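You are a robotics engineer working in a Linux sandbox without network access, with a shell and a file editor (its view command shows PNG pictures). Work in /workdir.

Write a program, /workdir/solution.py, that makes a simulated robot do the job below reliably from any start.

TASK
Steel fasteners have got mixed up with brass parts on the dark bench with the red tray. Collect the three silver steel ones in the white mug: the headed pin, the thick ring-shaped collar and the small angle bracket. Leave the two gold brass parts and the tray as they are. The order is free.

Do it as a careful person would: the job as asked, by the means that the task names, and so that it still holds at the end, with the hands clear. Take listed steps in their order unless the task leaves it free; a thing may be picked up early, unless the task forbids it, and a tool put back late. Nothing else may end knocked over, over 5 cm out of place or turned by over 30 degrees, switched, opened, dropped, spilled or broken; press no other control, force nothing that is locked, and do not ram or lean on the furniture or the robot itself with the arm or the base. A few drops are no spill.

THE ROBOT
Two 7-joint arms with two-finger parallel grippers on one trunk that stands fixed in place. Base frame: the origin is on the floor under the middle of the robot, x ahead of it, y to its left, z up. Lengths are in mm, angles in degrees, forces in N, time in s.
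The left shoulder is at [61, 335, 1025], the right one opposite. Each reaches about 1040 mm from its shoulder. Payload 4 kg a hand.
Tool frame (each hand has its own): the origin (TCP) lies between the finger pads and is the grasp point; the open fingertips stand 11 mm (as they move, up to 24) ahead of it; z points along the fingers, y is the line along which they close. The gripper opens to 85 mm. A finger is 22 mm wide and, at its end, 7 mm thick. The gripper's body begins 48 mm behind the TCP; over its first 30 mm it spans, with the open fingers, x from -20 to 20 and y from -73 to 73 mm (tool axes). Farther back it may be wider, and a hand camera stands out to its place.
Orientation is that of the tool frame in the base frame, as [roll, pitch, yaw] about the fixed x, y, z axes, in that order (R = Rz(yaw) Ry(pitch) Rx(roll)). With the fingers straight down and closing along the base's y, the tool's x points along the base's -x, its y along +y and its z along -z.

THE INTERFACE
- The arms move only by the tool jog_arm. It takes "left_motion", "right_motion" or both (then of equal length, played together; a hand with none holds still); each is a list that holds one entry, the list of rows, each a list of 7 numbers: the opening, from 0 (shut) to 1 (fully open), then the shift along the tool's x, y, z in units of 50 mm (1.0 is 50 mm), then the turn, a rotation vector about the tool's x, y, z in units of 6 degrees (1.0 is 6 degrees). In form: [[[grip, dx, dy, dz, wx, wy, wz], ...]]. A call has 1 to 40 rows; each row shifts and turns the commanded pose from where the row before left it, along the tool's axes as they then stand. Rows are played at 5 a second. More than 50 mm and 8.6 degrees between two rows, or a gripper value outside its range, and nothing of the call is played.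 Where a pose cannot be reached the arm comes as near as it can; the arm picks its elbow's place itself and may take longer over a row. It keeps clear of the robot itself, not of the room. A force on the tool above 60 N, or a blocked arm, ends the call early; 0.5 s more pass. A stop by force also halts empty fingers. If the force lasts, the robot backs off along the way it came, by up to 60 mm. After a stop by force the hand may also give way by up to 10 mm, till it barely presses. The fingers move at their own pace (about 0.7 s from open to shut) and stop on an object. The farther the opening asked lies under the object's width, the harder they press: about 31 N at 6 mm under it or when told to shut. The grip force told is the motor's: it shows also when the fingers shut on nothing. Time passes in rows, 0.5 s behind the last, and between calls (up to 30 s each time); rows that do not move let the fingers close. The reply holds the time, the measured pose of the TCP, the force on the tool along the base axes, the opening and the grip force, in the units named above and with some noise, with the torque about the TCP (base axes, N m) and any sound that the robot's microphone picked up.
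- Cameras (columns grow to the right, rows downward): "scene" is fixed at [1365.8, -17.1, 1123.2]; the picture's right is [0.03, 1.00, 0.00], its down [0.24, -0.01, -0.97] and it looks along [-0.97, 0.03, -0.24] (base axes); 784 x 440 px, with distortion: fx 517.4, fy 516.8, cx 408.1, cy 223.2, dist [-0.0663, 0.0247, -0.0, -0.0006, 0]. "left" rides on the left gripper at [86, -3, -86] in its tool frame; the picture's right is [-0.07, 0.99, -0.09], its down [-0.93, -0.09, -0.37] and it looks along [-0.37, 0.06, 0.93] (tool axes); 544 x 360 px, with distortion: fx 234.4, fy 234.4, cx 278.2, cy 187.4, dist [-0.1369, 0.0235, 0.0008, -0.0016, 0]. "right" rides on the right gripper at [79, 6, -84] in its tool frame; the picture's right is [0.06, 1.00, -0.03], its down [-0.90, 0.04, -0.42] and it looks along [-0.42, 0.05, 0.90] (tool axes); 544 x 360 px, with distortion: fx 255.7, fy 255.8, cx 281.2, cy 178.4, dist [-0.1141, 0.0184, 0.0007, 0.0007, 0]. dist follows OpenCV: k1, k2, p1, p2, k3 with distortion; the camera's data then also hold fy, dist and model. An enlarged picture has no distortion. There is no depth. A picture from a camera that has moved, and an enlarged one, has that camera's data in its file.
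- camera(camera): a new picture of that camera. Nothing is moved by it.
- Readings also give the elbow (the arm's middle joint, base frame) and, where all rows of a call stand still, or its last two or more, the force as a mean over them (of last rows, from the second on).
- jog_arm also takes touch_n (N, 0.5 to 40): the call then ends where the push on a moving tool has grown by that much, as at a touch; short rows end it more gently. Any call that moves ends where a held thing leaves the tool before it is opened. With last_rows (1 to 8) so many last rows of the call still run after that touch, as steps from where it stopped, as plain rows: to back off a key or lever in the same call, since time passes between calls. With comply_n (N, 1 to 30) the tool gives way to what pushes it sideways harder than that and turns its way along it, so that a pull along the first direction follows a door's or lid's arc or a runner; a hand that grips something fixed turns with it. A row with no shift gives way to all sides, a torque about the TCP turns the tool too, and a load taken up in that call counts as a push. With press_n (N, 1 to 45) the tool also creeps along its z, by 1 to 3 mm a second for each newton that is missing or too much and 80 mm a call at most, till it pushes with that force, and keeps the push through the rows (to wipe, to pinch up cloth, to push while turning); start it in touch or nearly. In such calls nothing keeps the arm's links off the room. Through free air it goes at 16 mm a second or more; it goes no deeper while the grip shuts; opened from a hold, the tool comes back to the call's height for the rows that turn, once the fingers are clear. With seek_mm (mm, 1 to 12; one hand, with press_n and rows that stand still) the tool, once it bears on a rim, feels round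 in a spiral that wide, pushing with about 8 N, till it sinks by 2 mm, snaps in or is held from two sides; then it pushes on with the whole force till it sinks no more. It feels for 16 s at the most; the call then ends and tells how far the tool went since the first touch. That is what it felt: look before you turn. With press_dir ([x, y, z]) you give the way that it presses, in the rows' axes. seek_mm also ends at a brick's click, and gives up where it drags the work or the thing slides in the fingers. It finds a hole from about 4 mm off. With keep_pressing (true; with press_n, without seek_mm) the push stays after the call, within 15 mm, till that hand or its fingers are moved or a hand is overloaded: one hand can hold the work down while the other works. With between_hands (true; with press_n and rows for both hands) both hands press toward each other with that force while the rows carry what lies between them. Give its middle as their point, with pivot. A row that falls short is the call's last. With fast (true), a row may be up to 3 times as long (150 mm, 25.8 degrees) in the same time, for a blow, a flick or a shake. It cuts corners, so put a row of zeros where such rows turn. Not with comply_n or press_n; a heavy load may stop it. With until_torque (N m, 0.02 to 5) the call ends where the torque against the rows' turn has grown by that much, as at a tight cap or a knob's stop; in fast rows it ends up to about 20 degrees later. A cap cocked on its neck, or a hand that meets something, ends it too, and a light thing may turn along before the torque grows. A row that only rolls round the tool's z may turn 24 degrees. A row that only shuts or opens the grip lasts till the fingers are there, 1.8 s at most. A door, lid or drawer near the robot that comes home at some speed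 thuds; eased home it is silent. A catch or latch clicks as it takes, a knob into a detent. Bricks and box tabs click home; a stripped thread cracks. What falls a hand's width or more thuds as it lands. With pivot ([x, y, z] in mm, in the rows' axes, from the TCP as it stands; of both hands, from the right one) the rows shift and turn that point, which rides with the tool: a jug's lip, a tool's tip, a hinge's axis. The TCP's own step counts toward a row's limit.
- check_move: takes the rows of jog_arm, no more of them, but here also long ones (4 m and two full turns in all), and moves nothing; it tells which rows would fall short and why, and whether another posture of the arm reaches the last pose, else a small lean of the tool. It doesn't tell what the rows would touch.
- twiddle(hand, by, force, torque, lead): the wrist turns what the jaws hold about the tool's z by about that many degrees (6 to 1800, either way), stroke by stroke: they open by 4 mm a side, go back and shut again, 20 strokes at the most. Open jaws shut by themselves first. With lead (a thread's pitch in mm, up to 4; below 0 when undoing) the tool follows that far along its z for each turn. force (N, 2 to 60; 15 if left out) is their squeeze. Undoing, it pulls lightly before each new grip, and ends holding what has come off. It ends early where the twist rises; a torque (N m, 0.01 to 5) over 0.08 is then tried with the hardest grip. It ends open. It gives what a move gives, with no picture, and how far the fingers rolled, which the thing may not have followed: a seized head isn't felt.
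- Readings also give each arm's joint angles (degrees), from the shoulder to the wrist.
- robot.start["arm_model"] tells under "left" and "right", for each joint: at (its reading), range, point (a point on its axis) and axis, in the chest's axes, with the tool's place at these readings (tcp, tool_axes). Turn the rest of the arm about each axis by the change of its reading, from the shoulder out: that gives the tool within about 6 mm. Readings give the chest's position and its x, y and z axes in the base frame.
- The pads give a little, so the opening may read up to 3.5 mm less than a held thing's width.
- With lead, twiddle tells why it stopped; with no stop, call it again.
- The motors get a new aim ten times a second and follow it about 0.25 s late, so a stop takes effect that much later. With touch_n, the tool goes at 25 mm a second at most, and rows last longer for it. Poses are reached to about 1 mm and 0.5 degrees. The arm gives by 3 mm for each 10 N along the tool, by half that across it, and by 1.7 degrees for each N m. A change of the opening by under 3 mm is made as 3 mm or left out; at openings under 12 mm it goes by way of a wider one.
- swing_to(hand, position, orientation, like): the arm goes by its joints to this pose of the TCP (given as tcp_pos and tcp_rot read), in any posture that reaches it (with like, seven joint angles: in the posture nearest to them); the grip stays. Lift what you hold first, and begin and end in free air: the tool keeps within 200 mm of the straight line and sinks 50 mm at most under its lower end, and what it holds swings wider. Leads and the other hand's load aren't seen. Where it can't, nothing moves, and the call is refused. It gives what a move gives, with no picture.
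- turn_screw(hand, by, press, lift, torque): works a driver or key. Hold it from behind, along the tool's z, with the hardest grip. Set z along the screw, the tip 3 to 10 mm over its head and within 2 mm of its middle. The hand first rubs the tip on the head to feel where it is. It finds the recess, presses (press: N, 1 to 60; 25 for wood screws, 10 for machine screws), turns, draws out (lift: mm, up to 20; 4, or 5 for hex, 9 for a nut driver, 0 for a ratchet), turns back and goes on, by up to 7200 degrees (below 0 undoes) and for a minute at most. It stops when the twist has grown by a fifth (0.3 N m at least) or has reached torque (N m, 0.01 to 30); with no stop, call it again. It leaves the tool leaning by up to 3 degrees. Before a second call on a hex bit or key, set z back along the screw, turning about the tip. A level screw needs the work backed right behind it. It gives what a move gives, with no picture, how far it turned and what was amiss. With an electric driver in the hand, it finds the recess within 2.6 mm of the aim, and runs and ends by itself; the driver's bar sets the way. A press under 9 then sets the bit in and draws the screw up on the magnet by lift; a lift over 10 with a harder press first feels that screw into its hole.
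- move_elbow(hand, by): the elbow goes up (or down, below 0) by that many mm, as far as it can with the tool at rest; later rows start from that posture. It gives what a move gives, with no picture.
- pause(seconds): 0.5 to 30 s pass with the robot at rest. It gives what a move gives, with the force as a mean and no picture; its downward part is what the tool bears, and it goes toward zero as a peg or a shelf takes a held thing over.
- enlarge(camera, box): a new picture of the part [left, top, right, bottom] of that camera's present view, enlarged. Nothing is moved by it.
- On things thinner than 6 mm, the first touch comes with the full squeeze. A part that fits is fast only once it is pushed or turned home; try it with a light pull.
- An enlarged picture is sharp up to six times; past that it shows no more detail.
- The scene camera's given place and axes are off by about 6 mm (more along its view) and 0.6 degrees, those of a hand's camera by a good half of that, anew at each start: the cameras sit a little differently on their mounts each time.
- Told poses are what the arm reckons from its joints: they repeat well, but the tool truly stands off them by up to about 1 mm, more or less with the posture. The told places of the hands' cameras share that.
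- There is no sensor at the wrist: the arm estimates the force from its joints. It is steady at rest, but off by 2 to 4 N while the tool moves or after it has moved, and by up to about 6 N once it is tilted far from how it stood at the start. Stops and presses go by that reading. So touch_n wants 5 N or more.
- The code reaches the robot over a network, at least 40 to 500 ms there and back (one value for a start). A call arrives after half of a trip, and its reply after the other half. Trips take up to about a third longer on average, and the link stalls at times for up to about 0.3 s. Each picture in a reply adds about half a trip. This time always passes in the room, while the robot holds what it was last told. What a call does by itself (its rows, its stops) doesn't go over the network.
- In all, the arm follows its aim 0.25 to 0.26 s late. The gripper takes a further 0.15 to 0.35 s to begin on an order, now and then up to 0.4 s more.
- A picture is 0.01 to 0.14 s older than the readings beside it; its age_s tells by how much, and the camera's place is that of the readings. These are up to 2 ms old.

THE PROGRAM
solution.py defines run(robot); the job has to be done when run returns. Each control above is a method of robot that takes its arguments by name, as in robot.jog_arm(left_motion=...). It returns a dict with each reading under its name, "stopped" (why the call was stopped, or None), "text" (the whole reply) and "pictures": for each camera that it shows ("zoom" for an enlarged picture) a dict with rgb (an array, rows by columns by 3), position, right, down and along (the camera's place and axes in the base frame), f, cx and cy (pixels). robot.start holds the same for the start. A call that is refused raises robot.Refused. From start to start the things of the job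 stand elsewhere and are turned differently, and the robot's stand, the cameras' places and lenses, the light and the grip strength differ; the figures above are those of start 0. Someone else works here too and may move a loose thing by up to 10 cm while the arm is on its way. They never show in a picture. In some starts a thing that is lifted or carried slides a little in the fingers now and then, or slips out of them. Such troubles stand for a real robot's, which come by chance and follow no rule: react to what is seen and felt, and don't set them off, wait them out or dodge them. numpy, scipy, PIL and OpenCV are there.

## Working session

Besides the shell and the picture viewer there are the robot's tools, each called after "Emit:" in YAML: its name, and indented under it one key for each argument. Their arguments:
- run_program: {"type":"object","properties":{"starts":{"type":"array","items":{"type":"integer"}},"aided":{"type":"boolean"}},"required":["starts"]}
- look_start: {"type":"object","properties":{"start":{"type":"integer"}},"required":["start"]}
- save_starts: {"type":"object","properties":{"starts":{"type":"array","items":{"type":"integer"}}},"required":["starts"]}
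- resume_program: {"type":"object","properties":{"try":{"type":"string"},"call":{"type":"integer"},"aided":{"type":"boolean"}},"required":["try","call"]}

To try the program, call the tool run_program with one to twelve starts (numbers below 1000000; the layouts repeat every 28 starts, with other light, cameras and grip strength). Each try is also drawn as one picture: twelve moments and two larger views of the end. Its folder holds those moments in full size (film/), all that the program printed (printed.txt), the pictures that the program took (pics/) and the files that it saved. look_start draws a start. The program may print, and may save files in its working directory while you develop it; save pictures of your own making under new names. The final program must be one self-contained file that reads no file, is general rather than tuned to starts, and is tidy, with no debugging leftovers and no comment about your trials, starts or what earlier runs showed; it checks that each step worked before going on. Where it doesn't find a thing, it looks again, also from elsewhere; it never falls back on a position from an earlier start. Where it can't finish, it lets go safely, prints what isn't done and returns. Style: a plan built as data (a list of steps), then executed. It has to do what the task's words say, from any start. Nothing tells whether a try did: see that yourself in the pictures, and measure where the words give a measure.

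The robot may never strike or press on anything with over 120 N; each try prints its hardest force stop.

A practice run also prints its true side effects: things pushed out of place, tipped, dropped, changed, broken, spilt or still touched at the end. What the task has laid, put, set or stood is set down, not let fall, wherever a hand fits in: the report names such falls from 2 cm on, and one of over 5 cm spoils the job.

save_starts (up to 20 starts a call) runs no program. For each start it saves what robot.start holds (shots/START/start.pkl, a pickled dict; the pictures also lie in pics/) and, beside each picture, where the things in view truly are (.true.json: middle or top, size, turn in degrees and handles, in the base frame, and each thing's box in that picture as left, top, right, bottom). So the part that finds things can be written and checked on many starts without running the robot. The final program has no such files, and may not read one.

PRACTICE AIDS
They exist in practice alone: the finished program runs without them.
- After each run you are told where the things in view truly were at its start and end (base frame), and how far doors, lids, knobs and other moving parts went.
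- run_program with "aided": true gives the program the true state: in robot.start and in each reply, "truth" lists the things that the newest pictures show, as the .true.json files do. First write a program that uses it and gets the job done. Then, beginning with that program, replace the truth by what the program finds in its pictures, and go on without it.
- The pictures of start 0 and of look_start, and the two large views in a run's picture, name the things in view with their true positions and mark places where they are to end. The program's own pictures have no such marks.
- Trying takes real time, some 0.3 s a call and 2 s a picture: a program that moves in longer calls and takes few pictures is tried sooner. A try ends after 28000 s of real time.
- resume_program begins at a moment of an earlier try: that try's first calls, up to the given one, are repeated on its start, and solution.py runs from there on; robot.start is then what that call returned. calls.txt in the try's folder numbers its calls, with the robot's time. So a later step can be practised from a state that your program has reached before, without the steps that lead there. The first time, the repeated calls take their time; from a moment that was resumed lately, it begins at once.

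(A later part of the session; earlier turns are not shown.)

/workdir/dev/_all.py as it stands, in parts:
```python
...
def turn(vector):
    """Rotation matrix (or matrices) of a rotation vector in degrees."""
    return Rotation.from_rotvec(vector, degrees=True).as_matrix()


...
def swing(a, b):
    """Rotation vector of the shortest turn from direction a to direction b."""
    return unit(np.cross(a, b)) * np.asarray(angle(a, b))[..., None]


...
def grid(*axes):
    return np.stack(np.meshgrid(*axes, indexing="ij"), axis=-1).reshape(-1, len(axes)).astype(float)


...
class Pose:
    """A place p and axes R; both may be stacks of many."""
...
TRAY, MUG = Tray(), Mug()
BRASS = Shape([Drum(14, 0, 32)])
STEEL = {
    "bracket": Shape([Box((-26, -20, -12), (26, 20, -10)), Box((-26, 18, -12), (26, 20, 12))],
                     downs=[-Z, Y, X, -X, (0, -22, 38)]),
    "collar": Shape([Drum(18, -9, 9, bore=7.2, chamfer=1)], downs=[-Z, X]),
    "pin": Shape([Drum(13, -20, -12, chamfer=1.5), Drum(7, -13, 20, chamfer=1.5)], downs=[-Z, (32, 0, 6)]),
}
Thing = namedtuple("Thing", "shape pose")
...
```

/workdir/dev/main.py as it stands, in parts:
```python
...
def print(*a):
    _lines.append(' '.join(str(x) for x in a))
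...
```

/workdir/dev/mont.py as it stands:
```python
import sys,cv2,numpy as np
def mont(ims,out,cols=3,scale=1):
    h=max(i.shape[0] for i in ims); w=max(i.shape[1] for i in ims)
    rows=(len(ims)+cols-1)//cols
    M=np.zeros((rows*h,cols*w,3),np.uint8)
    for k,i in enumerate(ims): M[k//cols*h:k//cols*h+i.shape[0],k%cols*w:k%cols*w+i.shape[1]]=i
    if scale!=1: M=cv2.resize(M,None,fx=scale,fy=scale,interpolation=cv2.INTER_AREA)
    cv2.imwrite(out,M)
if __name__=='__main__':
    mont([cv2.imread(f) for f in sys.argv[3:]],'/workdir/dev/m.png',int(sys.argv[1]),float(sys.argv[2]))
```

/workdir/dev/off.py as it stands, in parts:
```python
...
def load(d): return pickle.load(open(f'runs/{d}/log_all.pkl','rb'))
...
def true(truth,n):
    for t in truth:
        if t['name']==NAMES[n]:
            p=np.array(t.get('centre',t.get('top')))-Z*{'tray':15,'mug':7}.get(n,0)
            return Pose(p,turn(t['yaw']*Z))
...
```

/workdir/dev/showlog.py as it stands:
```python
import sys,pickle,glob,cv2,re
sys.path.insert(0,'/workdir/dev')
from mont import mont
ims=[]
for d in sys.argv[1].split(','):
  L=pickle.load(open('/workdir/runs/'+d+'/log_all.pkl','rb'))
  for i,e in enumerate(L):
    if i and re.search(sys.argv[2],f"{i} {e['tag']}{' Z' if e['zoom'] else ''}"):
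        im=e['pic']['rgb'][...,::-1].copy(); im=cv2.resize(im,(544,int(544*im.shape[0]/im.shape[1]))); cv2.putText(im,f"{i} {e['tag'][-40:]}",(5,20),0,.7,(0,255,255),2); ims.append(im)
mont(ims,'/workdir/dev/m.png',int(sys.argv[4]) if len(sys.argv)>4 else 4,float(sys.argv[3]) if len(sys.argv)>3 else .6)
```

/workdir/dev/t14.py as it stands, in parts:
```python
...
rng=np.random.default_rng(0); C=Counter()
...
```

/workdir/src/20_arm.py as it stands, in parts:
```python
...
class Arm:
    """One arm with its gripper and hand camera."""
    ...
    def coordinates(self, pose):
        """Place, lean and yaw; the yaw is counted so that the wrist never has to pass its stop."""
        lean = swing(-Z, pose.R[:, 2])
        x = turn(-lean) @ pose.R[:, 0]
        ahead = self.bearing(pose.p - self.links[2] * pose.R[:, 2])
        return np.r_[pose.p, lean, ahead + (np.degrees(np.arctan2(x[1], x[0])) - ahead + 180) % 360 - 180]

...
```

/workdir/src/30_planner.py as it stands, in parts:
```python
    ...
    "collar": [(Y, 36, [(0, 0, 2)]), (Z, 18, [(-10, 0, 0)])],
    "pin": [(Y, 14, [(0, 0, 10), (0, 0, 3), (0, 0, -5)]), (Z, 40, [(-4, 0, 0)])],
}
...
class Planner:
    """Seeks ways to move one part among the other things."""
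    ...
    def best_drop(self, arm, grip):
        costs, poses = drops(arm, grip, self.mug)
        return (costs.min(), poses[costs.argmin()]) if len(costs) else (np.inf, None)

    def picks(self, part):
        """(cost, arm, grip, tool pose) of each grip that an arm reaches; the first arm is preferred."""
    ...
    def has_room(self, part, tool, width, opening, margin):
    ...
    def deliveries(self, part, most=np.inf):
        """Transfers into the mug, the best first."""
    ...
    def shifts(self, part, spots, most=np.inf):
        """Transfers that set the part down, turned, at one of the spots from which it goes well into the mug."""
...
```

```bash
cd /workdir && grep -n "" runs/013_start13/full.txt | sed -n '1,175p' | cut -c1-200 | grep -n -A60 "choose_transfer pin" | head -90; grep -n "" runs/013_start11/calls.txt | awk '$2>370 && $2<400' | cut -c1-200
```

```text
102:102:-- 277 choose_transfer pin
103-103:WAY pin left 30 True 14 38 [786.9  -87.09 808.26 -15.03 -25.97   0.   -30.07] [678.3  141.54 844.87  -0.     0.     0.   -20.  ]
104-104:-- 277 reach_for pin
105-105:LAST [-1.03 -0.28 -0.23] [0.99]
106-106:   ERR pin [0.15 0.43 0.49] yaw -88 tilt 0/0
107-107:-- 293 take pin
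108-108:put the pin in the mug: it slipped out of the fingers
109-109:-- 309 check_mug pin
110-110:MUGSEEN [-0.76  0.08  0.03] [0.99] [238.]
111-111:-- 313 find_part pin
112-112:SPOT pin 65 [793.63 -90.21 783.2 ]
113-113:BRASS 2 tray [763.63 -90.21 759.16] [0.98]
114-114:INSPECT pin 1 (105, array([0.94]), 0.991)
115-115:   rival 0
116-116:INSPECT pin 2 (104, array([0.9 , 0.85]), 0.996)
117-117:   rival 20
118-118:   ERR pin [ 0.42  0.55 -0.34] yaw -86 tilt 0/0
119:119:-- 324 choose_transfer pin
120-120:WAY pin left 30 True 14 38 [786.15 -86.25 807.2  -15.   -25.98   0.   -30.  ] [677.54 141.62 844.9   -0.     0.     0.   -20.  ]
121-121:-- 324 reach_for pin
122-122:LAST [-0.52 -0.51 -0.42] [0.99]
123-123:   ERR pin [-0.1   0.04 -0.76] yaw -86 tilt 0/0
124-124:-- 340 take pin
125-125:-- 346 carry pin
126-126:-- 351 lower pin
127-127:HELD pin [ 0.51 -0.09 -0.03] 0.14215139712694416 [0.82]
128-128:   ERR pin [-0.05 -0.11 -0.01] yaw -113 tilt 30/30
129-129:MUGSEEN [ 0.09 -0.26 -0.05] [0.99] [151.26]
130-130:   ERR mug [-0.15  0.73 -0.32] yaw -2 tilt 0/None
131-131:AIM 18.05230226022336 [677.28 141.5  844.85  -0.     0.     0.   -20.  ] 0.17325543477555458 [  0.08   0.2  -75.55]
132-132:TOUCH [677.9 142.1 864.6] [ -0.62  -0.6  -19.75] [0.9, 1.2, 1.1]
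133-133:TOUCH [677.7 142.1 864.5] [ -0.42  -0.6  -19.65] [1.1, 0.8, 0.6]
134-134:LOWERED False [ -0.25   0.94 -15.79]
135-135:HELD pin [ 0.25 -0.16 -0.3 ] 0.21964768028047135 [0.81]
136-136:   ERR pin [0.28 0.14 0.27] yaw -113 tilt 30/30
137-137:MUGSEEN [ 0.03  0.01 -0.21] [0.98] [151.39]
138-138:   ERR mug [-0.11  0.73 -0.53] yaw -2 tilt 0/None
139-139:AIM 18.231372217544543 [677.19 141.51 844.65  -0.     0.     0.   -20.  ] 0.28284264067846715 [  0.09   0.01 -75.75]
140-140:TOUCH [678.  142.  865.1] [ -0.81  -0.49 -20.45] [-0.8, 1.5, 0.7]
141-141:TOUCH [678.2 141.5 865.2] [ -1.01   0.01 -20.55] [-0.4, 1.0, 0.8]
142-142:LOWERED False [  0.49   0.45 -14.57]
143-143:HELD pin [0.11 0.06 0.19] 0.3727314400000388 [0.79]
144-144:   ERR pin [0.53 0.49 0.59] yaw -109 tilt 30/30
145-145:MUGSEEN [0.07 0.05 0.04] [0.98] [151.34]
146-146:   ERR mug [-0.04  0.78 -0.49] yaw -2 tilt 0/None
147-147:AIM 18.036921956524747 [673.95 142.79 838.69  -0.     0.     0.   -20.  ] 0.31622772989487125 [ -3.35   0.89 -81.21]
148-148:TOUCH [675.4 142.7 865.2] [ -1.45   0.09 -26.51] [-0.3, 0.6, 0.4]
149-149:TOUCH [675.3 142.9 865.2] [ -1.35  -0.11 -26.51] [-0.5, 0.7, 0.9]
150-150:LOWERED False [ -2.44   1.61 -14.8 ]
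151-151:put the pin in the mug: the pin catches on the mug
152-152:-- 419 check_mug pin
153-153:MUGSEEN [-0.13  0.17 -0.03] [0.99] [238.]
154-154:-- 423 find_part pin
155-155:SPOT pin 23 [ 826.08 -128.95  773.77]
156-156:BRASS 2 tray [763.58 -90.2  759.13] [0.98]
157-157:INSPECT pin 1 (48, array([0.58]), 1.008)
158-158:   rival 0
159-159:INSPECT pin 2 (69, array([0.75, 0.67]), 1.003)
160-160:   rival 22
161-161:   ERR pin [1.03 0.61 0.72] yaw 92 tilt 101/101
162:162:-- 434 choose_transfer pin
163-163:put the pin in the mug: no way to take the pin
164-164:-- 449 check_mug pin
165-165:MUGSEEN [-0.03 -0.02  0.15] [0.99] [238.]
166-166:-- 453 find_part pin
167-167:BRASS 2 tray [763.71 -90.1  759.14] [0.98]
168-168:GUESS pin 19 [ 826.55 -127.43  773.77]
169-169:GUESS pin 15 [ 819.05 -114.93  783.2 ]
170-170:GUESS pin 24 [ 826.21 -127.6   773.77]
171-171:INSPECT pin 1 (35, array([0.51]), 0.999)
172-172:   rival 0
173-173:INSPECT pin 2 (75, array([0.81, 0.7 ]), 0.997)
174-174:   rival 0
175-175:   ERR pin [1.   0.07 1.49] yaw 92 tilt 101/101
201:201 374.0 s jog_arm
202:202 375.6 s jog_arm
203:203 381.0 s jog_arm
204:204 382.7 s jog_arm
205:205 383.0 s check_move
206:206 386.2 s jog_arm
207:207 388.0 s pause
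208:208 389.8 s jog_arm
209:209 395.2 s swing_to
210:210 396.4 s jog_arm
211:211 396.6 s check_move
```

```bash
cd /workdir && python - <<'E'
import pickle,numpy as np
np.set_printoptions(precision=0,suppress=True,linewidth=200)
L=pickle.load(open('runs/013_start11/log_all.pkl','rb'))
print(L[0]['start']['arm_model']['right']['range'])
for i,e in enumerate(L):
    if i: 
        s=e['state']; c=e['cam']
        print(i,round(s['time_s']),c,e['tag'][-30:],np.array(s[c+'_tcp_pos']),np.array(s[c+'_tcp_rot']),np.array(s[c+'_joint angles']),np.array(s[c+'_elbow']))
E
cat runs/013_start11/printed.txt
```

```text
[[-175.0, 175.0], [-126.0, 126.0], [-175.0, 175.0], [2.0, 145.0], [-175.0, 175.0], [-117.0, 117.0], [-175.0, 175.0]]
1 10 left carry_out/get_ready/calibrate [ 470.  260. 1130.] [-180.  -28.    0.] [ -6.  -5. -18. 102.   6.  56. -15.] [  22.  332. 1444.]
2 22 right carry_out/get_ready/calibrate [ 470. -260. 1130.] [180. -28.  -0.] [  3.  -5. -10. 102.   7.  55. -16.] [  22. -338. 1444.]
3 25 left carry_out/look_around/look [ 470.  260. 1130.] [-180.  -28.    0.] [ -6.  -5. -18. 102.   6.  56. -15.] [  22.  332. 1444.]
4 25 right carry_out/look_around/look [ 470. -260. 1130.] [180. -28.  -0.] [  3.  -5. -10. 102.   7.  55. -16.] [  22. -338. 1444.]
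5 36 right measure_mug/look_at/look [605. -69. 947.] [178. -10.  15.] [ 18.  40. -18.  70.  18.  64. -24.] [ 315. -252. 1350.]
6 39 right measure_mug/look_at/look [ 629. -155.  921.] [-173.  -12.   14.] [ -0.  39. -24.  80.  11.  52.  -8.] [ 322. -338. 1354.]
7 43 right measure_mug/look_at/look [ 612. -381.  946.] [-180.  -10.    0.] [-18.  32. -19.  84.  12.  55.  -3.] [ 272. -404. 1381.]
8 46 right measure_mug/look_at/look [ 624. -291.  931.] [170.   0.  -0.] [  3.  42. -13.  68.  19.  74. -19.] [ 339. -321. 1339.]
9 57 left measure_mug/look_at/look [577. 126. 944.] [-178.   -9.  -15.] [ 11.  34. -21.  82.  19.  58. -22.] [ 290.  293. 1376.]
10 60 left measure_mug/look_at/look [568.  57. 938.] [-171.    5.  -30.] [ 23.  47. -21.  59.  23.  83. -13.] [ 343.  213. 1313.]
11 75 left carry_out/look_around/look [ 600.  220. 1130.] [180. -40.   0.] [ 25.   7.   9.  97.  16.  39. -26.] [ 110.  312. 1442.]
12 75 right carry_out/look_around/look [ 600. -220. 1130.] [180. -40.   0.] [ 26.   7.  10.  97.  15.  39. -26.] [ 110. -311. 1442.]
13 89 right measure_mug/look_at/look [ 612. -381.  947.] [-180.  -10.    0.] [-1. 31.  8. 84. -7. 55. 11.] [ 277. -339. 1385.]
14 92 right measure_mug/look_at/look [ 623. -290.  931.] [170.  -0.  -0.] [16. 41. 13. 70.  2. 71. -7.] [ 327. -260. 1343.]
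15 95 right measure_mug/look_at/look [ 732. -349.  948.] [180. -10.  -0.] [ 1. 48.  8. 53. -6. 70.  5.] [ 371. -328. 1309.]
16 98 right measure_mug/look_at/look [ 711. -270.  922.] [168.  -7.  16.] [15. 47. 10. 60.  4. 65.  5.] [ 359. -256. 1312.]
17 102 right measure_mug/look_at/look [605. -74. 948.] [177. -10.  15.] [ 32.  38.   8.  72.  -1.  62. -10.] [ 283. -198. 1356.]
18 104 right measure_mug/look_at/look [ 645. -157.  922.] [-170.   -3.   15.] [ 12.  45.   1.  63. -11.  71.   8.] [ 352. -275. 1323.]
19 118 left carry_out/look_around/look [ 370.  280. 1150.] [180. -12.   0.] [  3.  -8.  -6.  96.   1.  80. -10.] [  -2.  339. 1441.]
20 118 right carry_out/look_around/look [ 370. -280. 1150.] [-180.  -12.   -0.] [  2.  -9.  -7.  97.   1.  80. -10.] [  -5. -338. 1440.]
21 131 right measure_mug/look_at/look [ 241. -169.  958.] [-180.    0.   30.] [ 16.  -2. -24. 126.  -1.  56. -10.] [  48. -340. 1445.]
22 136 right measure_mug/look_at/look [ 198. -184.  946.] [180.   0.  90.] [ 22.  -7. -22. 133.  -3.  54.  48.] [  12. -355. 1442.]
23 139 right look_into_mug/look_at/look [ 233. -198.  954.] [-160.  -10.   88.] [ 10.   7.  -6. 123. -15.  68.  82.] [ 111. -326. 1442.]
24 143 right survey/look_at/look [284.  90. 993.] [-180.  -10.   90.] [ 48.  20. -14.  93.  -0.  58.  29.] [ 161. -227. 1420.]
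25 148 right inspect/look_at/look [318.  10. 921.] [-180.  -10.   90.] [ 37.  20. -14. 108.  -2.  44.  41.] [ 179. -247. 1420.]
26 152 right inspect/look_at/look [190.  34. 919.] [170.  -0.  90.] [ 70.  18. -11. 112.  18.  50.  -1.] [ 112. -208. 1424.]
27 165 right carry_out/reach_for/look [327.  60. 827.] [180.  -0.  92.] [ 48.  38. -11.  99.   9.  44.  28.] [ 234. -143. 1359.]
28 185 right lower/aim/look [ 266. -141.  906.] [152.   0.  20.] [ 72.  22.  10. 118.  19.  62. -54.] [ 114. -184. 1416.]
29 216 right look_into_mug/look_at/look [ 216. -108.  946.] [180. -14. -45.] [  85.    6.   17.  122.   13.   58. -120.] [  70. -282. 1443.]
30 218 right look_into_mug/look_at/look [ 215. -109.  946.] [180. -14. -45.] [  85.    6.   17.  122.   13.   58. -120.] [  70. -282. 1443.]
31 223 right survey/look_at/look [230. 166. 990.] [180. -14. -45.] [  86.   38.   16.   66.    3.   84. -118.] [  84.  -73. 1357.]
32 226 right inspect/look_at/look [258. 247. 921.] [-180.  -14.  -45.] [  82.   53.   15.   48.    0.   86. -118.] [ 110.    3. 1277.]
33 231 right inspect/look_at/look [292. 118. 921.] [177.   9. -15.] [ 57.  36.  -1.  80.  -8.  70. -69.] [ 200. -124. 1364.]
34 242 right carry_out/reach_for/look [310. 222. 820.] [-180.   10.   60.] [ 60.  61. -13.  50.  10.  80. -11.] [ 247.  -13. 1230.]
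35 260 right lower/aim/look [ 261. -144.  888.] [180.   0.  40.] [ 33.  11. -11. 130.   3.  40.  -6.] [ 127. -293. 1439.]
36 285 right look_into_mug/look_at/look [ 233. -200.  954.] [-160.  -10.   88.] [  5.   7. -11. 123. -15.  67.  81.] [ 110. -331. 1443.]
37 287 right look_into_mug/look_at/look [ 234. -199.  954.] [-160.  -10.   88.] [  5.   7. -11. 123. -15.  67.  82.] [ 112. -331. 1442.]
38 291 right survey/look_at/look [286.  90. 991.] [-180.  -10.   90.] [ 43.  21. -21.  93.   3.  58.  26.] [ 174. -231. 1417.]
39 295 right inspect/look_at/look [254.  86. 920.] [180. -10.  90.] [ 47.  24. -20. 104.   6.  44.  21.] [ 179. -210. 1410.]
40 298 right inspect/look_at/look [126. 109. 921.] [170.  -0.  90.] [ 79.  26. -13.  99.  19.  57. -11.] [ 101. -150. 1403.]
41 308 right carry_out/reach_for/look [246. 131. 839.] [-180.    0.   75.] [ 61.  39. -12.  92.  10.  50.  -1.] [ 195. -102. 1352.]
42 323 right look_into_mug/look_at/look [ 217. -107.  946.] [-180.  -14.  -45.] [  26.   11.  -49.  121.   24.   61. -134.] [ 133. -303. 1438.]
43 328 right survey/look_at/look [229. 168. 988.] [180. -14. -45.] [  60.   43.  -39.   64.   35.   92. -141.] [ 209.  -87. 1334.]
44 331 right inspect/look_at/look [266.  93. 921.] [-180.  -14.  -45.] [  48.   39.  -40.   86.   36.   75. -142.] [ 239. -139. 1354.]
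45 335 right inspect/look_at/look [337. 148. 920.] [177.  10. -15.] [ 32.  54. -54.  66.  31.  81. -94.] [ 348. -157. 1278.]
46 345 right carry_out/reach_for/look [313.  59. 838.] [180.   0.  60.] [ 20.  55. -67.  98.  56.  67. -44.] [ 385. -221. 1269.]
47 362 right lower/aim/look [ 255. -149.  905.] [-180.    7.   40.] [-14.  38. -83. 122.  38.  65. -50.] [ 303. -402. 1361.]
48 401 right look_into_mug/look_at/look [ 216. -110.  944.] [-180.  -14.  -45.] [  28.   11.  -48.  121.   24.   61. -134.] [ 132. -301. 1438.]
49 405 right survey/look_at/look [229. 164. 990.] [-180.  -14.  -45.] [  59.   43.  -41.   65.   36.   92. -141.] [ 213.  -92. 1336.]
50 414 right inspect/look_at/look [326. -25. 921.] [-180.  -14.   45.] [ -3.  34. -75. 118.  52.  50. -54.] [ 287. -351. 1379.]
51 418 right inspect/look_at/look [320. 201. 919.] [180. -14.  45.] [ 36.  49. -60.  82.  56.  66. -59.] [ 319. -150. 1303.]
52 422 right inspect/look_at/look [167. 202. 921.] [180. -14.  45.] [ 50.  45. -60.  90.  55.  66. -78.] [ 253. -111. 1328.]
53 427 right inspect/look_at/look [295. 236. 920.] [178.  10.  75.] [ 55.  65. -60.  39.  52. 102. -12.] [ 286.  -25. 1207.]
54 433 right inspect/look_at/look [187. 237. 921.] [-180.  -10.   90.] [ 43.  55. -71.  79.  56.  72. -24.] [ 315. -102. 1270.]
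55 438 right inspect/look_at/look [200. -71. 921.] [180. -10.  90.] [ -9.  40. -99. 130.  49.  57. -26.] [ 321. -385. 1351.]
56 441 right inspect/look_at/look [185. -49. 920.] [180. -10.  90.] [ -3.  39. -96. 128.  49.  55. -29.] [ 316. -357. 1358.]
find the tray and the mug: the white mug is not in sight
find the tray and the mug: the white mug is not in sight
put the pin in the mug: the pin is no longer where it was
put the pin in the mug: the right arm stopped in row 13 (right hand): the arm was blocked; the commanded pose is now the measured 
CHECK right hand would fall short: row 1, 2 (row 1: the arm would meet the other arm; short by 12.0 mm and 5.0 degrees; no clear p
CHECK right hand would fall short: row 2 (row 2: the arm would meet the other arm; short by 68.0 mm and 0.0 degrees; no clear post
CHECK right hand would fall short: row 2 (row 2: the arm would meet the other arm; short by 94.0 mm and 6.0 degrees; no clear post
CHECK right hand would fall short: row 2 (row 2: the arm would meet the other arm; short by 55.0 mm and 14.0 degrees; no clear pos
CHECK right hand would fall short: row 2 (row 2: the arm would meet the other arm; short by 77.0 mm and 19.0 degrees; no clear pos
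CHECK right hand would fall short: row 2, 3 (row 2: the arm would meet the other arm; short by 16.0 mm and 4.0 degrees; no clear p
CHECK right hand would fall short: row 1, 2 (row 1: the arm would meet the other arm; short by 17.0 mm and 2.0 degrees; no clear p
DEV elbow out 549 low 1207 pics 57
```

```bash
cd /workdir && awk '$2>385 && $2<421' runs/013_start13/calls.txt | cut -c1-200; sed -n '175,230p' runs/013_start13/full.txt | cut -c1-200; python dev/showlog.py 013_start13 "^(3[6-9]|4[0-9]) " 0.6 4
```

```text
196 390.1 s jog_arm
197 391.6 s jog_arm
198 394.8 s jog_arm
199 396.5 s pause
200 396.8 s check_move
201 400.2 s jog_arm
202 406.7 s jog_arm
203 408.4 s jog_arm
204 412.6 s jog_arm
205 417.1 s swing_to
206 419.1 s jog_arm
207 419.3 s check_move
   ERR pin [1.   0.07 1.49] yaw 92 tilt 101/101
-- 470 choose_transfer pin
put the pin in the mug: no way to take the pin
-- 481 check_mug pin
MUGSEEN [0.05 0.09 0.04] [0.99] [238.]
-- 485 find_part pin
SPOT pin 20 [ 826.2  -129.06  773.77]
BRASS 2 tray [763.7  -90.31 759.14] [0.98]
INSPECT pin 1 (40, array([0.54]), 1.003)
   rival 0
INSPECT pin 2 (70, array([0.75, 0.68]), 1.005)
   rival 0
   ERR pin [0.95 0.63 1.01] yaw 92 tilt 101/101
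-- 496 choose_transfer pin
WAY pin right 165 True 40 47 [ 816.38 -134.39  795.54   13.6   -14.78    0.     30.79] [672.38 143.47 872.84   7.09 -24.22   0.   140.  ]
-- 512 reach_for pin
LAST [-0.67  0.01 -0.18] [0.64]
   ERR pin [0.28 0.64 0.83] yaw 92 tilt 101/101
-- 530 take pin
put the pin in the mug: the fingers shut to 8.4 mm, which is not the pin
-- 548 check_mug pin
MUGSEEN [-0.69 -0.24  0.39] [0.99] [238.]
-- 554 find_part pin
SPOT pin 25 [ 834.28 -138.81  773.77]
BRASS 2 tray [768.03 -93.81 759.25] [0.98]
INSPECT pin 1 (34, array([0.51]), 1.001)
   rival 0
INSPECT pin 2 (31, array([0.52, 0.46]), 1.005)
   rival 15
INSPECT pin 3 (52, array([0.66, 0.58, 0.58]), 0.996)
   rival 28
   ERR pin [ 0.39 -0.08  0.25] yaw 91 tilt 101/100
-- 572 choose_transfer pin
put the pin in the mug: no way to take the pin
-- 583 check_bench 
GUESS bracket 72 [ 838.03 -216.31  789.2 ]
INSPECT bracket 1 None
GUESS bracket 71 [ 693.03 -213.81  789.2 ]
INSPECT bracket 1 None
GUESS bracket 70 [690.53  19.94 789.2 ]
INSPECT bracket 1 None
GUESS bracket 68 [ 846.78 -207.56  789.2 ]
GUESS bracket 67 [ 686.78 -205.06  789.2 ]
GUESS collar 22 [ 841.78 -133.81  781.2 ]
INSPECT collar 1 (28, array([0.5]), 0.995)
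   rival 33
INSPECT collar 2 (19, array([0.47, 0.41]), 0.99)
   rival 62
INSPECT collar 3 (15, array([0.48, 0.25, 0.47]), 0.992)
   rival 56
GUESS collar 22 [ 841.78 -133.81  781.2 ]
GUESS collar 19 [ 834.28 -138.81  781.2 ]
GUESS collar 19 [ 834.28 -138.81  781.2 ]
GUESS collar 15 [ 846.78 -133.81  781.2 ]
GUESS bracket 50 [843.16  16.54 785.2 ]
INSPECT bracket 1 None
```

View /workdir/dev/m.png

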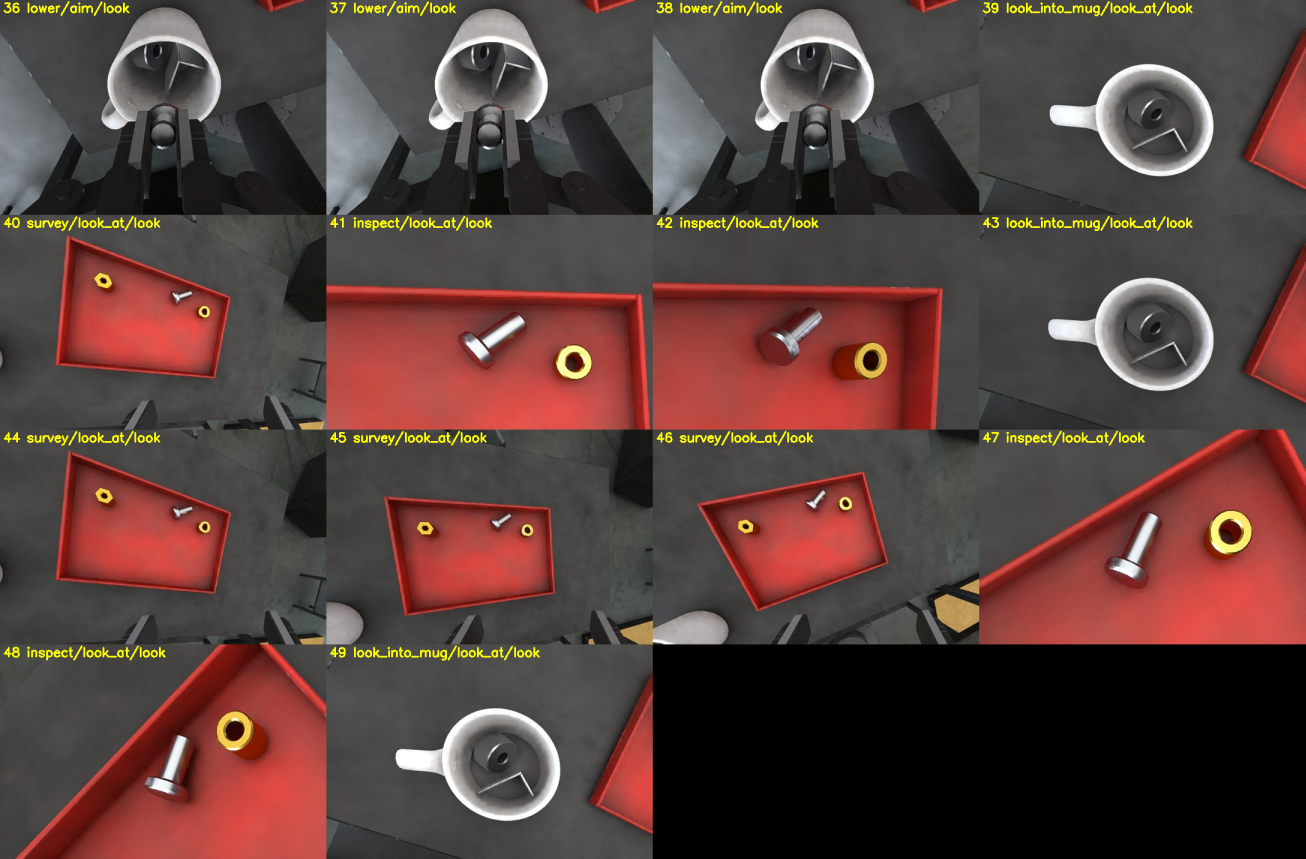

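```bash
cd /workdir && cat > solution.py <<'E'
def run(robot):
    print(robot.start["text"][:700])
    r = robot.camera(camera="left")
    print([t for t in r.get("truth", []) if "pin" in t["name"]])
E
```

```text
(no output)
```

Emit:
resume_program:
  try: "013_start13"
  call: 202
  aided: true

```text
start 13: the program ran to its end; ended at 407 s after 1 calls; force stops 0; side effects: none; picture: runs/014_start13/film.png
truly, at the start (base frame, mm): steel collar middle [731.0, -170.0, 772.0], turned 88.0 degrees; lathe mug top [672.0, 142.0, 766.0], turned 112.0 degrees; headed pin middle [793.0, -92.0, 783.0], turned 88.0 degrees; angle bracket middle [735.0, -10.0, 775.0], turned 88.0 degrees; piercing punch middle [416.0, 182.0, 878.0], turned 39.0 degrees; piercing punch middle [393.0, 52.0, 878.0], turned -119.0 degrees; piercing punch middle [360.0, -139.0, 878.0], turned 36.0 degrees; piercing punch middle [390.0, 269.0, 878.0], turned 89.0 degrees; piercing punch middle [349.0, -253.0, 878.0], turned 130.0 degrees; piercing punch middle [391.0, -328.0, 878.0], turned -130.0 degrees; piercing punch middle [329.0, -15.0, 878.0], turned 47.0 degrees; piercing punch middle [308.0, 319.0, 878.0], turned 5.0 degrees; piercing punch middle [289.0, -418.0, 878.0], turned 123.0 degrees; mug middle [666.0, 159.0, 806.0], turned 112.0 degrees
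truly, at the end (base frame, mm): headed pin middle [826.0, -126.0, 773.0], turned 32.0 degrees; red press tray middle [763.0, -91.0, 774.0], turned 88.0 degrees; hexagon spacer middle [810.0, -7.0, 778.0], turned 88.0 degrees; brass bush middle [806.0, -172.0, 775.0], turned 88.0 degrees; piercing punch middle [289.0, -418.0, 878.0], turned 123.0 degrees; piercing punch middle [391.0, -328.0, 878.0], turned -130.0 degrees; piercing punch middle [349.0, -253.0, 878.0], turned 130.0 degrees; piercing punch middle [393.0, 52.0, 878.0], turned -119.0 degrees; piercing punch middle [360.0, -139.0, 878.0], turned 36.0 degrees
time_s: 406.7
left_tcp_pos: [783.7, -86.6, 805.9]
left_tcp_rot: [180.0, -30.0, -30.0]
left_ft_force: [0.3, 0.1, 1.8]
left_mean force: [0.3, 0.02, 1.82]
left_wrist_torque: [-0.07, 0.28, -0.12]
left_grip_width: 0.0
left_grip_force: 28.0
left_joint angles: [24.8, 68.2, -15.9, 43.8, 21.0, 39.8, -9.7]
left_elbow: [416.1, 171.1, 1182.0]
right_tcp_pos: [309.9, -469.6, 1190.1]
right_tcp_rot: [180.0, -0.2, 0.1]
right_ft_force: [0.5, -1.8, 0.6]
right_mean force: [0.56, -1.76, 0.65]
right_wrist_torque: [0.19, 0.15, 0.02]
right_grip_width: 85.2
right_grip_force: 0.1
right_joint angles: [-34.8, -3.2, -4.8, 83.2, -0.3, 99.8, 30.1]
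right_elbow: [37.0, -321.1, 1444.9]
left joints allow a turn about the tool
[{'name': 'headed pin', 'centre': [826.0, -126.0, 773.0], 'size': [26.0, 26.0, 40.0], 'yaw': 32.0, 'tilt': 101, 'foot_top_z': [755.0, 791.0]}]
```

```bash
cd /workdir && cat dev/t14.py; grep -h "MUG?" runs/01*/full.txt | cut -c1-80; python - <<'E'
import json
for t in json.load(open('/workdir/shots/13/pics/000_scene.true.json')) if False else []: print(t)
import glob
print(glob.glob('/workdir/shots/13/pics/*'))
for f in glob.glob('/workdir/shots/13/pics/*left*.true.json'):
    d=json.load(open(f)); print(str(d)[:900])
E
```

```text
from off import *
from collections import Counter
class R0:
    def __init__(s,st): s.start=st
rng=np.random.default_rng(0); C=Counter()
for s in map(int,sys.argv[1:]):
    tr=sum([json.load(open(f))['things'] for f in glob.glob(f'shots/{s}/pics/*.true.json')],[])
    pin=true(tr,'pin'); mugp=true(tr,'mug')
    tray=pin@Pose(np.array([0,30,-24.])); st=pickle.load(open(f'shots/{s}/start.pkl','rb'))
    arms=sorted([Arm(R0(st),x) for x in('left','right')],key=lambda a:length(a.shoulder-mugp.p))
    th=[Thing(TRAY,tray),Thing(MUG,mugp),Thing(BRASS,tray@Pose(np.array([-80,-45,4.]))),Thing(BRASS,tray@Pose(np.array([85,-45,4.])))]
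    for n,home in (('bracket',(80,30,4)),('collar',(-80,30,4)),('pin',(0,-30,4))):
      for k,down in enumerate(STEEL[n].downs):
        for _ in range(10 if k==0 else 3):
            while 1:
                yaw=rng.uniform(-25,25) if k==0 else rng.uniform(0,360)
                loc=Pose(home+rng.uniform(20,100)*heading(rng.uniform(0,360))+Z*(STEEL[n].corners@down).max(),turn(yaw*Z)@turn(swing(down,-Z))); p=tray@loc
                sk=p(STEEL[n].skin); sk[:,2]=tray.p[2]+25
                if np.all(abs(loc.p[:2])<[126,86]) and min(o.clearance(a.inverse()(sk)) for o,a in th)>.5: break
            t0=time.time(); P=Planner(n,arms,th[1],th); w=next(P.deliveries(p,100),None); r='direct'
            if w is None:
                w=next(P.shifts(p,tray(grid([0,40,-40,80],[40,0,-40],[4])),90),None); r='relay'
            if w is None: w=next(P.deliveries(p),None); r='poor'
            if w is None: w=next(P.shifts(p,tray(grid([0,40,-40,80],[40,0,-40],[4])),1e9),None); r='relay2'
            if w is None: r='NONE'
            C[n,k,r]+=1
            if r in('NONE',) or time.time()-t0>15: print(len(list(P.picks(p))),s,n,k,loc.p.round(),round(yaw),r,w and (round(w.cost),w.grip.width),'%.1fs'%(time.time()-t0))
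print(sorted(C.items()))
MUG? [ 476.11 -173.96  856.03] 1.6363571
MUG? [ 479.11 -170.96  856.03] 1.0807914
MUG? [786.41 226.77 860.68] 2.0045025
MUG? [792.41 232.77 860.68] 1.0229309
MUG? [659.78 180.82 848.23] 2.194338
MUG? [659.78 183.82 848.23] 1.1761366
MUG? [ 318.46 -209.04  845.65] 2.0982676
MUG? [ 321.46 -206.04  845.65] 1.1153446
MUG? [759.72 146.59 841.83] 2.0269253
MUG? [759.72 149.59 841.83] 1.0374016
MUG? [ 496.73 -112.71  838.6 ] 1.5380034
MUG? [ 496.73 -112.71  838.6 ] 1.0149463
MUG? [651.14 -55.46 839.11] 0.87820596
MUG? [ 660.14 -373.46  839.11] 0.76787776
MUG? [ 606.14 -283.46  839.11] 0.26617122
MUG? [642.14 106.54 839.11] 0.5484925
MUG? [ 660.14 -373.46  839.11] 1.3426559
MUG? [ 606.14 -283.46  839.11] 0.26947987
MUG? [ 780.14 -340.46  839.11] 1.0101464
MUG? [651.14 -58.46 839.11] 0.97537476
MUG? [ 263.17 -147.41  841.59] 2.064143
MUG? [ 260.17 -144.41  841.59] 1.187747
MUG? [673.04 143.06 855.78] 1.905435
MUG? [673.04 143.06 855.78] 1.0865923
MUG? [ 454.89 -168.12  842.61] 1.7272565
MUG? [ 454.89 -171.12  842.61] 1.1377281
MUG? [ 583.39 -171.87  851.44] 1.6560178
MUG? [ 583.39 -171.87  851.44] 1.0390743
['/workdir/shots/13/pics/000_scene.png', '/workdir/shots/13/pics/000_left.json', '/workdir/shots/13/pics/000_left.png', '/workdir/shots/13/pics/000_scene.json', '/workdir/shots/13/pics/000_scene.true.json', '/workdir/shots/13/pics/000_right.true.json', '/workdir/shots/13/pics/000_right.png', '/workdir/shots/13/pics/000_left.true.json', '/workdir/shots/13/pics/000_right.json']
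{'time_s': 0.0, 'things': [{'name': 'steel collar', 'centre': [731.0, -170.0, 772.0], 'size': [36.0, 36.0, 18.0], 'yaw': 88.0, 'tilt': 0, 'foot_top_z': [763.0, 781.0], 'box': [118, 234, 135, 251]}, {'name': 'lathe mug', 'top': [672.0, 142.0, 766.0], 'size': [51.0, 51.0], 'yaw': 112.0}, {'name': 'headed pin', 'centre': [793.0, -92.0, 783.0], 'size': [26.0, 26.0, 40.0], 'yaw': 88.0, 'tilt': 0, 'foot_top_z': [763.0, 803.0]}, {'name': 'angle bracket', 'centre': [735.0, -10.0, 775.0], 'size': [52.0, 40.0, 24.0], 'yaw': 88.0, 'tilt': 0, 'foot_top_z': [763.0, 787.0], 'box': [176, 234, 202, 248]}, {'name': 'piercing punch', 'centre': [416.0, 182.0, 878.0], 'size': [24.0, 23.0, 68.0], 'yaw': 39.0, 'tilt': 95, 'foot_top_z': [860.0, 895.0], 'box': [261, 91, 293, 137]}, {'name': 'piercing punch', 'centre': [393.0, 52.0, 878.0], 'size': [24.0, 23.0, 68.0], 'yaw': -119.0, 'tilt': 95, 'foot_top_z': [86
```

```bash
cd /workdir && cat > dev/t15.py <<'E'
from off import *
class R0:
    def __init__(s,st): s.start=st
st=pickle.load(open('shots/13/start.pkl','rb'))
arms=[Arm(R0(st),x) for x in('left','right')]
print(arms[0].links)
tray=Pose(np.array([763.6,-90.2,759.1]),turn(88*Z)); mug=Pose(np.array([672,142,759.]),turn(112*Z))
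th=[Thing(TRAY,tray),Thing(MUG,mug),Thing(BRASS,Pose(np.array([810,-7,763.]))),Thing(BRASS,Pose(np.array([806,-172,763.])))]
d=STEEL['pin'].downs[1]
for yaw in range(0,360,90):
    R=turn((32+yaw)*Z)@turn(swing(d,-Z)); print(R[:,2])
R=turn((32+270)*Z)@turn(swing(d,-Z))
p=Pose(np.array([826,-127,773.8]),R)
P=Planner('pin',arms,th[1],th)
pk=sorted(P.picks(p),key=lambda x:x[0]); print(len(pk))
from collections import Counter
print(Counter((a.side,g.width) for c,a,g,t in pk))
for obs in ([0],[3],[]):
    P.obstacles=[th[i] for i in obs]
    ok=[(c,a,g,t) for c,a,g,t in pk if P.has_room(p,t,g.width,g.width+7,1.2)]
    print(obs,Counter((a.side,g.width) for c,a,g,t in ok))
    for c,a,g,t in ok[:3]: print('  ',round(c),a.side,g.width,a.coordinates(t),P.best_drop(a,g)[0])
E
Q=1 python dev/t15.py
```

```text
(np.float64(420.8217674978327), np.float64(314.384796070039), np.float64(309.5000161550884))
[ 0.83  0.52 -0.18]
[-0.52  0.83 -0.18]
[-0.83 -0.52 -0.18]
[ 0.52 -0.83 -0.18]
2864
Counter({('right', 40): 2488, ('right', 14): 364, ('left', 14): 12})
[0] Counter({('right', 40): 7})
   45 right 40 [ 815.54 -134.93  793.17   13.11  -15.22    0.     28.9 ] 87.09596988094943
   63 right 40 [ 814.63 -135.67  793.95   15.46  -19.6     0.     28.11] 84.6551716782901
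   64 right 40 [ 812.88 -136.77  793.95   15.46  -19.6     0.     28.11] 84.69391067570436
[3] Counter({('right', 40): 131, ('left', 14): 4})
   34 right 40 [ 821.84 -131.07  793.53   13.11  -15.22    0.     28.9 ] 86.3514310301065
   34 right 40 [ 820.09 -132.05  793.     13.11  -15.22    0.     28.9 ] 85.90715789833142
   35 right 40 [ 823.48 -129.93  793.     13.11  -15.22    0.     28.9 ] 88.33950144309695
[] Counter({('right', 40): 225, ('left', 14): 4})
   34 right 40 [ 821.84 -131.07  793.53   13.11  -15.22    0.     28.9 ] 86.3514310301065
   34 right 40 [ 820.09 -132.05  793.     13.11  -15.22    0.     28.9 ] 85.90715789833142
   35 right 40 [ 823.48 -129.93  793.     13.11  -15.22    0.     28.9 ] 88.33950144309695
```

```bash
cd /workdir && python - <<'E'
import re
p='src/30_planner.py'; s=open(p).read()
s=s.replace('''(Z, 40, [(-4, 0, 0)])],''','''(Y, 26, [(0, 0, -16)]), (Z, 40, [(0, 0, 0)])],''')
open(p,'w').write(s)
s=open('dev/t14.py').read()
s=s.replace("for _ in range(10 if k==0 else 3):","for _ in range({'pin':[6,20],'collar':[6,6],'bracket':[10,3,2,2,5]}[n][k]):").replace("yaw=rng.uniform(-25,25) if k==0 else rng.uniform(0,360)","yaw=rng.uniform(0,360)").replace("rng.uniform(20,100)","rng.uniform(5,80)")
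open('dev/t16.py','w').write(s)
E
(Q=1 timeout 560 python dev/t16.py 13 3 > /tmp/a.txt &  Q=1 timeout 560 python dev/t16.py 11 2 > /tmp/b.txt; wait); cat /tmp/a.txt /tmp/b.txt
```

```text
(no output)
```

```bash
cd /workdir && cat >> dev/t15.py <<'E'
import cProfile,pstats
P=Planner('pin',arms,th[1],th)
def f():
    t=time.time(); w=next(P.deliveries(p,100),None); print(w and w.cost,time.time()-t)
    w=next(P.shifts(p,tray(grid([0,40,-40,80],[40,0,-40],[4])),90),None); print(w and w.cost,time.time()-t)
    w=next(P.deliveries(p),None); print(w and w.cost,time.time()-t)
cProfile.run('f()','/tmp/prof'); pstats.Stats('/tmp/prof').sort_stats('cumtime').print_stats(14)
E
nproc; env | grep -i thread; Q=1 timeout 300 python -u dev/t15.py | cut -c1-150
```

```text
2
(np.float64(420.8217674978327), np.float64(314.384796070039), np.float64(309.5000161550884))
[ 0.83  0.52 -0.18]
[-0.52  0.83 -0.18]
[-0.83 -0.52 -0.18]
[ 0.52 -0.83 -0.18]
3718
Counter({('right', 40): 2508, ('right', 26): 444, ('left', 26): 390, ('right', 14): 364, ('left', 14): 12})
[0] Counter({('right', 26): 54, ('left', 26): 40})
   42 left 26 [ 810.83 -102.72  792.48  -33.4   -20.87    0.    -58.  ] 16.043393903689577
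   42 left 26 [ 810.83 -102.72  792.48  -33.4   -20.87    0.    -58.  ] 16.064682781462754
   45 left 26 [ 809.48 -100.57  790.    -41.88  -26.17    0.    -58.  ] 14.499837614590353
[3] Counter({('right', 40): 84, ('right', 26): 66, ('left', 26): 64, ('left', 14): 4})
   33 left 26 [ 813.55 -107.07  794.1   -33.4   -20.87    0.    -58.  ] 17.24315920423584
   33 left 26 [ 813.55 -107.07  794.1   -33.4   -20.87    0.    -58.  ] 17.264447464388265
   35 left 26 [ 812.01 -104.61  792.49  -41.88  -26.17    0.    -58.  ] 15.699837499481955
[] Counter({('right', 40): 120, ('right', 26): 66, ('left', 26): 64, ('left', 14): 4})
   33 left 26 [ 813.55 -107.07  794.1   -33.4   -20.87    0.    -58.  ] 17.24315920423584
   33 left 26 [ 813.55 -107.07  794.1   -33.4   -20.87    0.    -58.  ] 17.264447464388265
   35 left 26 [ 812.01 -104.61  792.49  -41.88  -26.17    0.    -58.  ] 15.699837499481955
74.38340454845138 6.52690577507019
45.465885651111876 9.229771375656128
74.38340454845138 9.355791568756104
Mon Jan  4 12:23:36 2027    /tmp/prof

         1841984 function calls (1840841 primitive calls) in 9.337 seconds

   Ordered by: cumulative time
   List reduced from 157 to 14 due to restriction <14>

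   ncalls  tottime  percall  cumtime  percall filename:lineno(function)
        1    0.000    0.000    9.356    9.356 {built-in method builtins.exec}
        1    0.000    0.000    9.356    9.356 <string>:1(<module>)
        1    0.005    0.005    9.356    9.356 /workdir/dev/t15.py:25(f)
        3    0.000    0.000    9.350    3.117 {built-in method builtins.next}
        6    0.061    0.010    8.902    1.484 /workdir/dev/_all.py:934(deliveries)
     1432    0.010    0.000    8.499    0.006 /workdir/dev/_all.py:905(best_drop)
     1432    0.275    0.000    8.476    0.006 /workdir/dev/_all.py:878(drops)
     1080    2.730    0.003    5.373    0.005 /workdir/dev/_all.py:866(passage)
        2    0.006    0.003    2.702    1.351 /workdir/dev/_all.py:945(shifts)
4161/3058    0.004    0.000    2.616    0.001 {built-in method builtins.any}
     2892    0.316    0.000    2.426    0.001 /workdir/dev/_all.py:646(strain)
    82167    1.916    0.000    1.916    0.000 {method 'reduce' of 'numpy.ufunc' objects}
    23760    1.790    0.000    1.790    0.000 {method 'argmax' of 'numpy.ndarray' objects}
     8684    0.074    0.000    1.035    0.000 /workdir/dev/_all.py:48(angle)
```

```bash
cd /workdir && sed -i "s/if r in('NONE',) or time.time()-t0>15: print/print/" dev/t16.py && (Q=1 OMP_NUM_THREADS=1 nohup python -u dev/t16.py 13 3 > /tmp/a.txt 2>&1 &) ; sleep 3; (Q=1 OMP_NUM_THREADS=1 nohup python -u dev/t16.py 11 2 > /tmp/b.txt 2>&1 &) ; sleep 400; cat /tmp/a.txt /tmp/b.txt | grep -v direct; wc -l /tmp/a.txt /tmp/b.txt
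```

```text
353 13 bracket 4 [ 34. -17.   5.] 149 poor (121, 52) 2.0s
472 13 bracket 4 [49. 19.  5.] 345 poor (154, 52) 0.8s
321 13 bracket 4 [73.  6.  5.] 235 poor (122, 52) 0.7s
364 13 bracket 4 [90. 19.  5.] 340 NONE None 0.2s
444 13 bracket 4 [50. 44.  5.] 21 poor (155, 52) 0.8s
7028 13 collar 0 [-104.   66.   13.] 317 NONE None 5.3s
3892 13 pin 1 [  1. -73.  15.] 351 NONE None 3.9s
404 3 bracket 1 [92.  8. 24.] 357 NONE None 0.1s
30 3 bracket 4 [ 43. -39.   5.] 70 poor (229, 52) 0.5s
216 3 bracket 4 [12. 36.  5.] 191 poor (118, 52) 0.6s
475 3 bracket 4 [94. 50.  5.] 171 NONE None 0.4s
236 3 bracket 4 [36. 11.  5.] 133 poor (110, 52) 0.5s
258 3 bracket 4 [32. 22.  5.] 130 poor (109, 52) 0.5s
1752 3 collar 0 [-104.  -17.   13.] 128 NONE None 1.2s
2112 3 collar 0 [-104.    6.   13.] 201 relay (72, 36) 1.9s
3808 3 collar 0 [-90.  59.  13.] 213 relay (31, 36) 2.3s
4230 3 pin 1 [ 65. -21.  15.] 60 poor (177, 40) 11.8s
2592 3 pin 1 [-70. -12.  15.] 170 relay (103, 26) 6.3s
3044 3 pin 1 [ 55. -28.  15.] 42 relay (78, 26) 3.0s
3868 3 pin 1 [ -8. -43.  15.] 155 relay (64, 26) 3.4s
1130 11 bracket 4 [ 34. -17.   5.] 149 poor (124, 52) 2.7s
1200 11 bracket 4 [49. 19.  5.] 345 poor (110, 52) 1.1s
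820 11 bracket 4 [73.  6.  5.] 235 poor (117, 52) 1.1s
1172 11 bracket 4 [90. 19.  5.] 340 NONE None 0.9s
1064 11 bracket 4 [50. 44.  5.] 21 poor (110, 52) 1.1s
10736 11 collar 0 [-104.   66.   13.] 317 NONE None 10.7s
17491 11 pin 1 [  1. -73.  15.] 351 poor (130, 40) 25.2s
1082 2 bracket 4 [ 43. -39.   5.] 70 poor (141, 52) 1.4s
1022 2 bracket 4 [12. 36.  5.] 191 poor (112, 52) 1.1s
982 2 bracket 4 [94. 50.  5.] 171 NONE None 0.7s
1133 2 bracket 4 [36. 11.  5.] 133 poor (107, 52) 1.0s
1164 2 bracket 4 [32. 22.  5.] 130 poor (107, 52) 1.0s
  121 /tmp/a.txt
  121 /tmp/b.txt
  242 total
```

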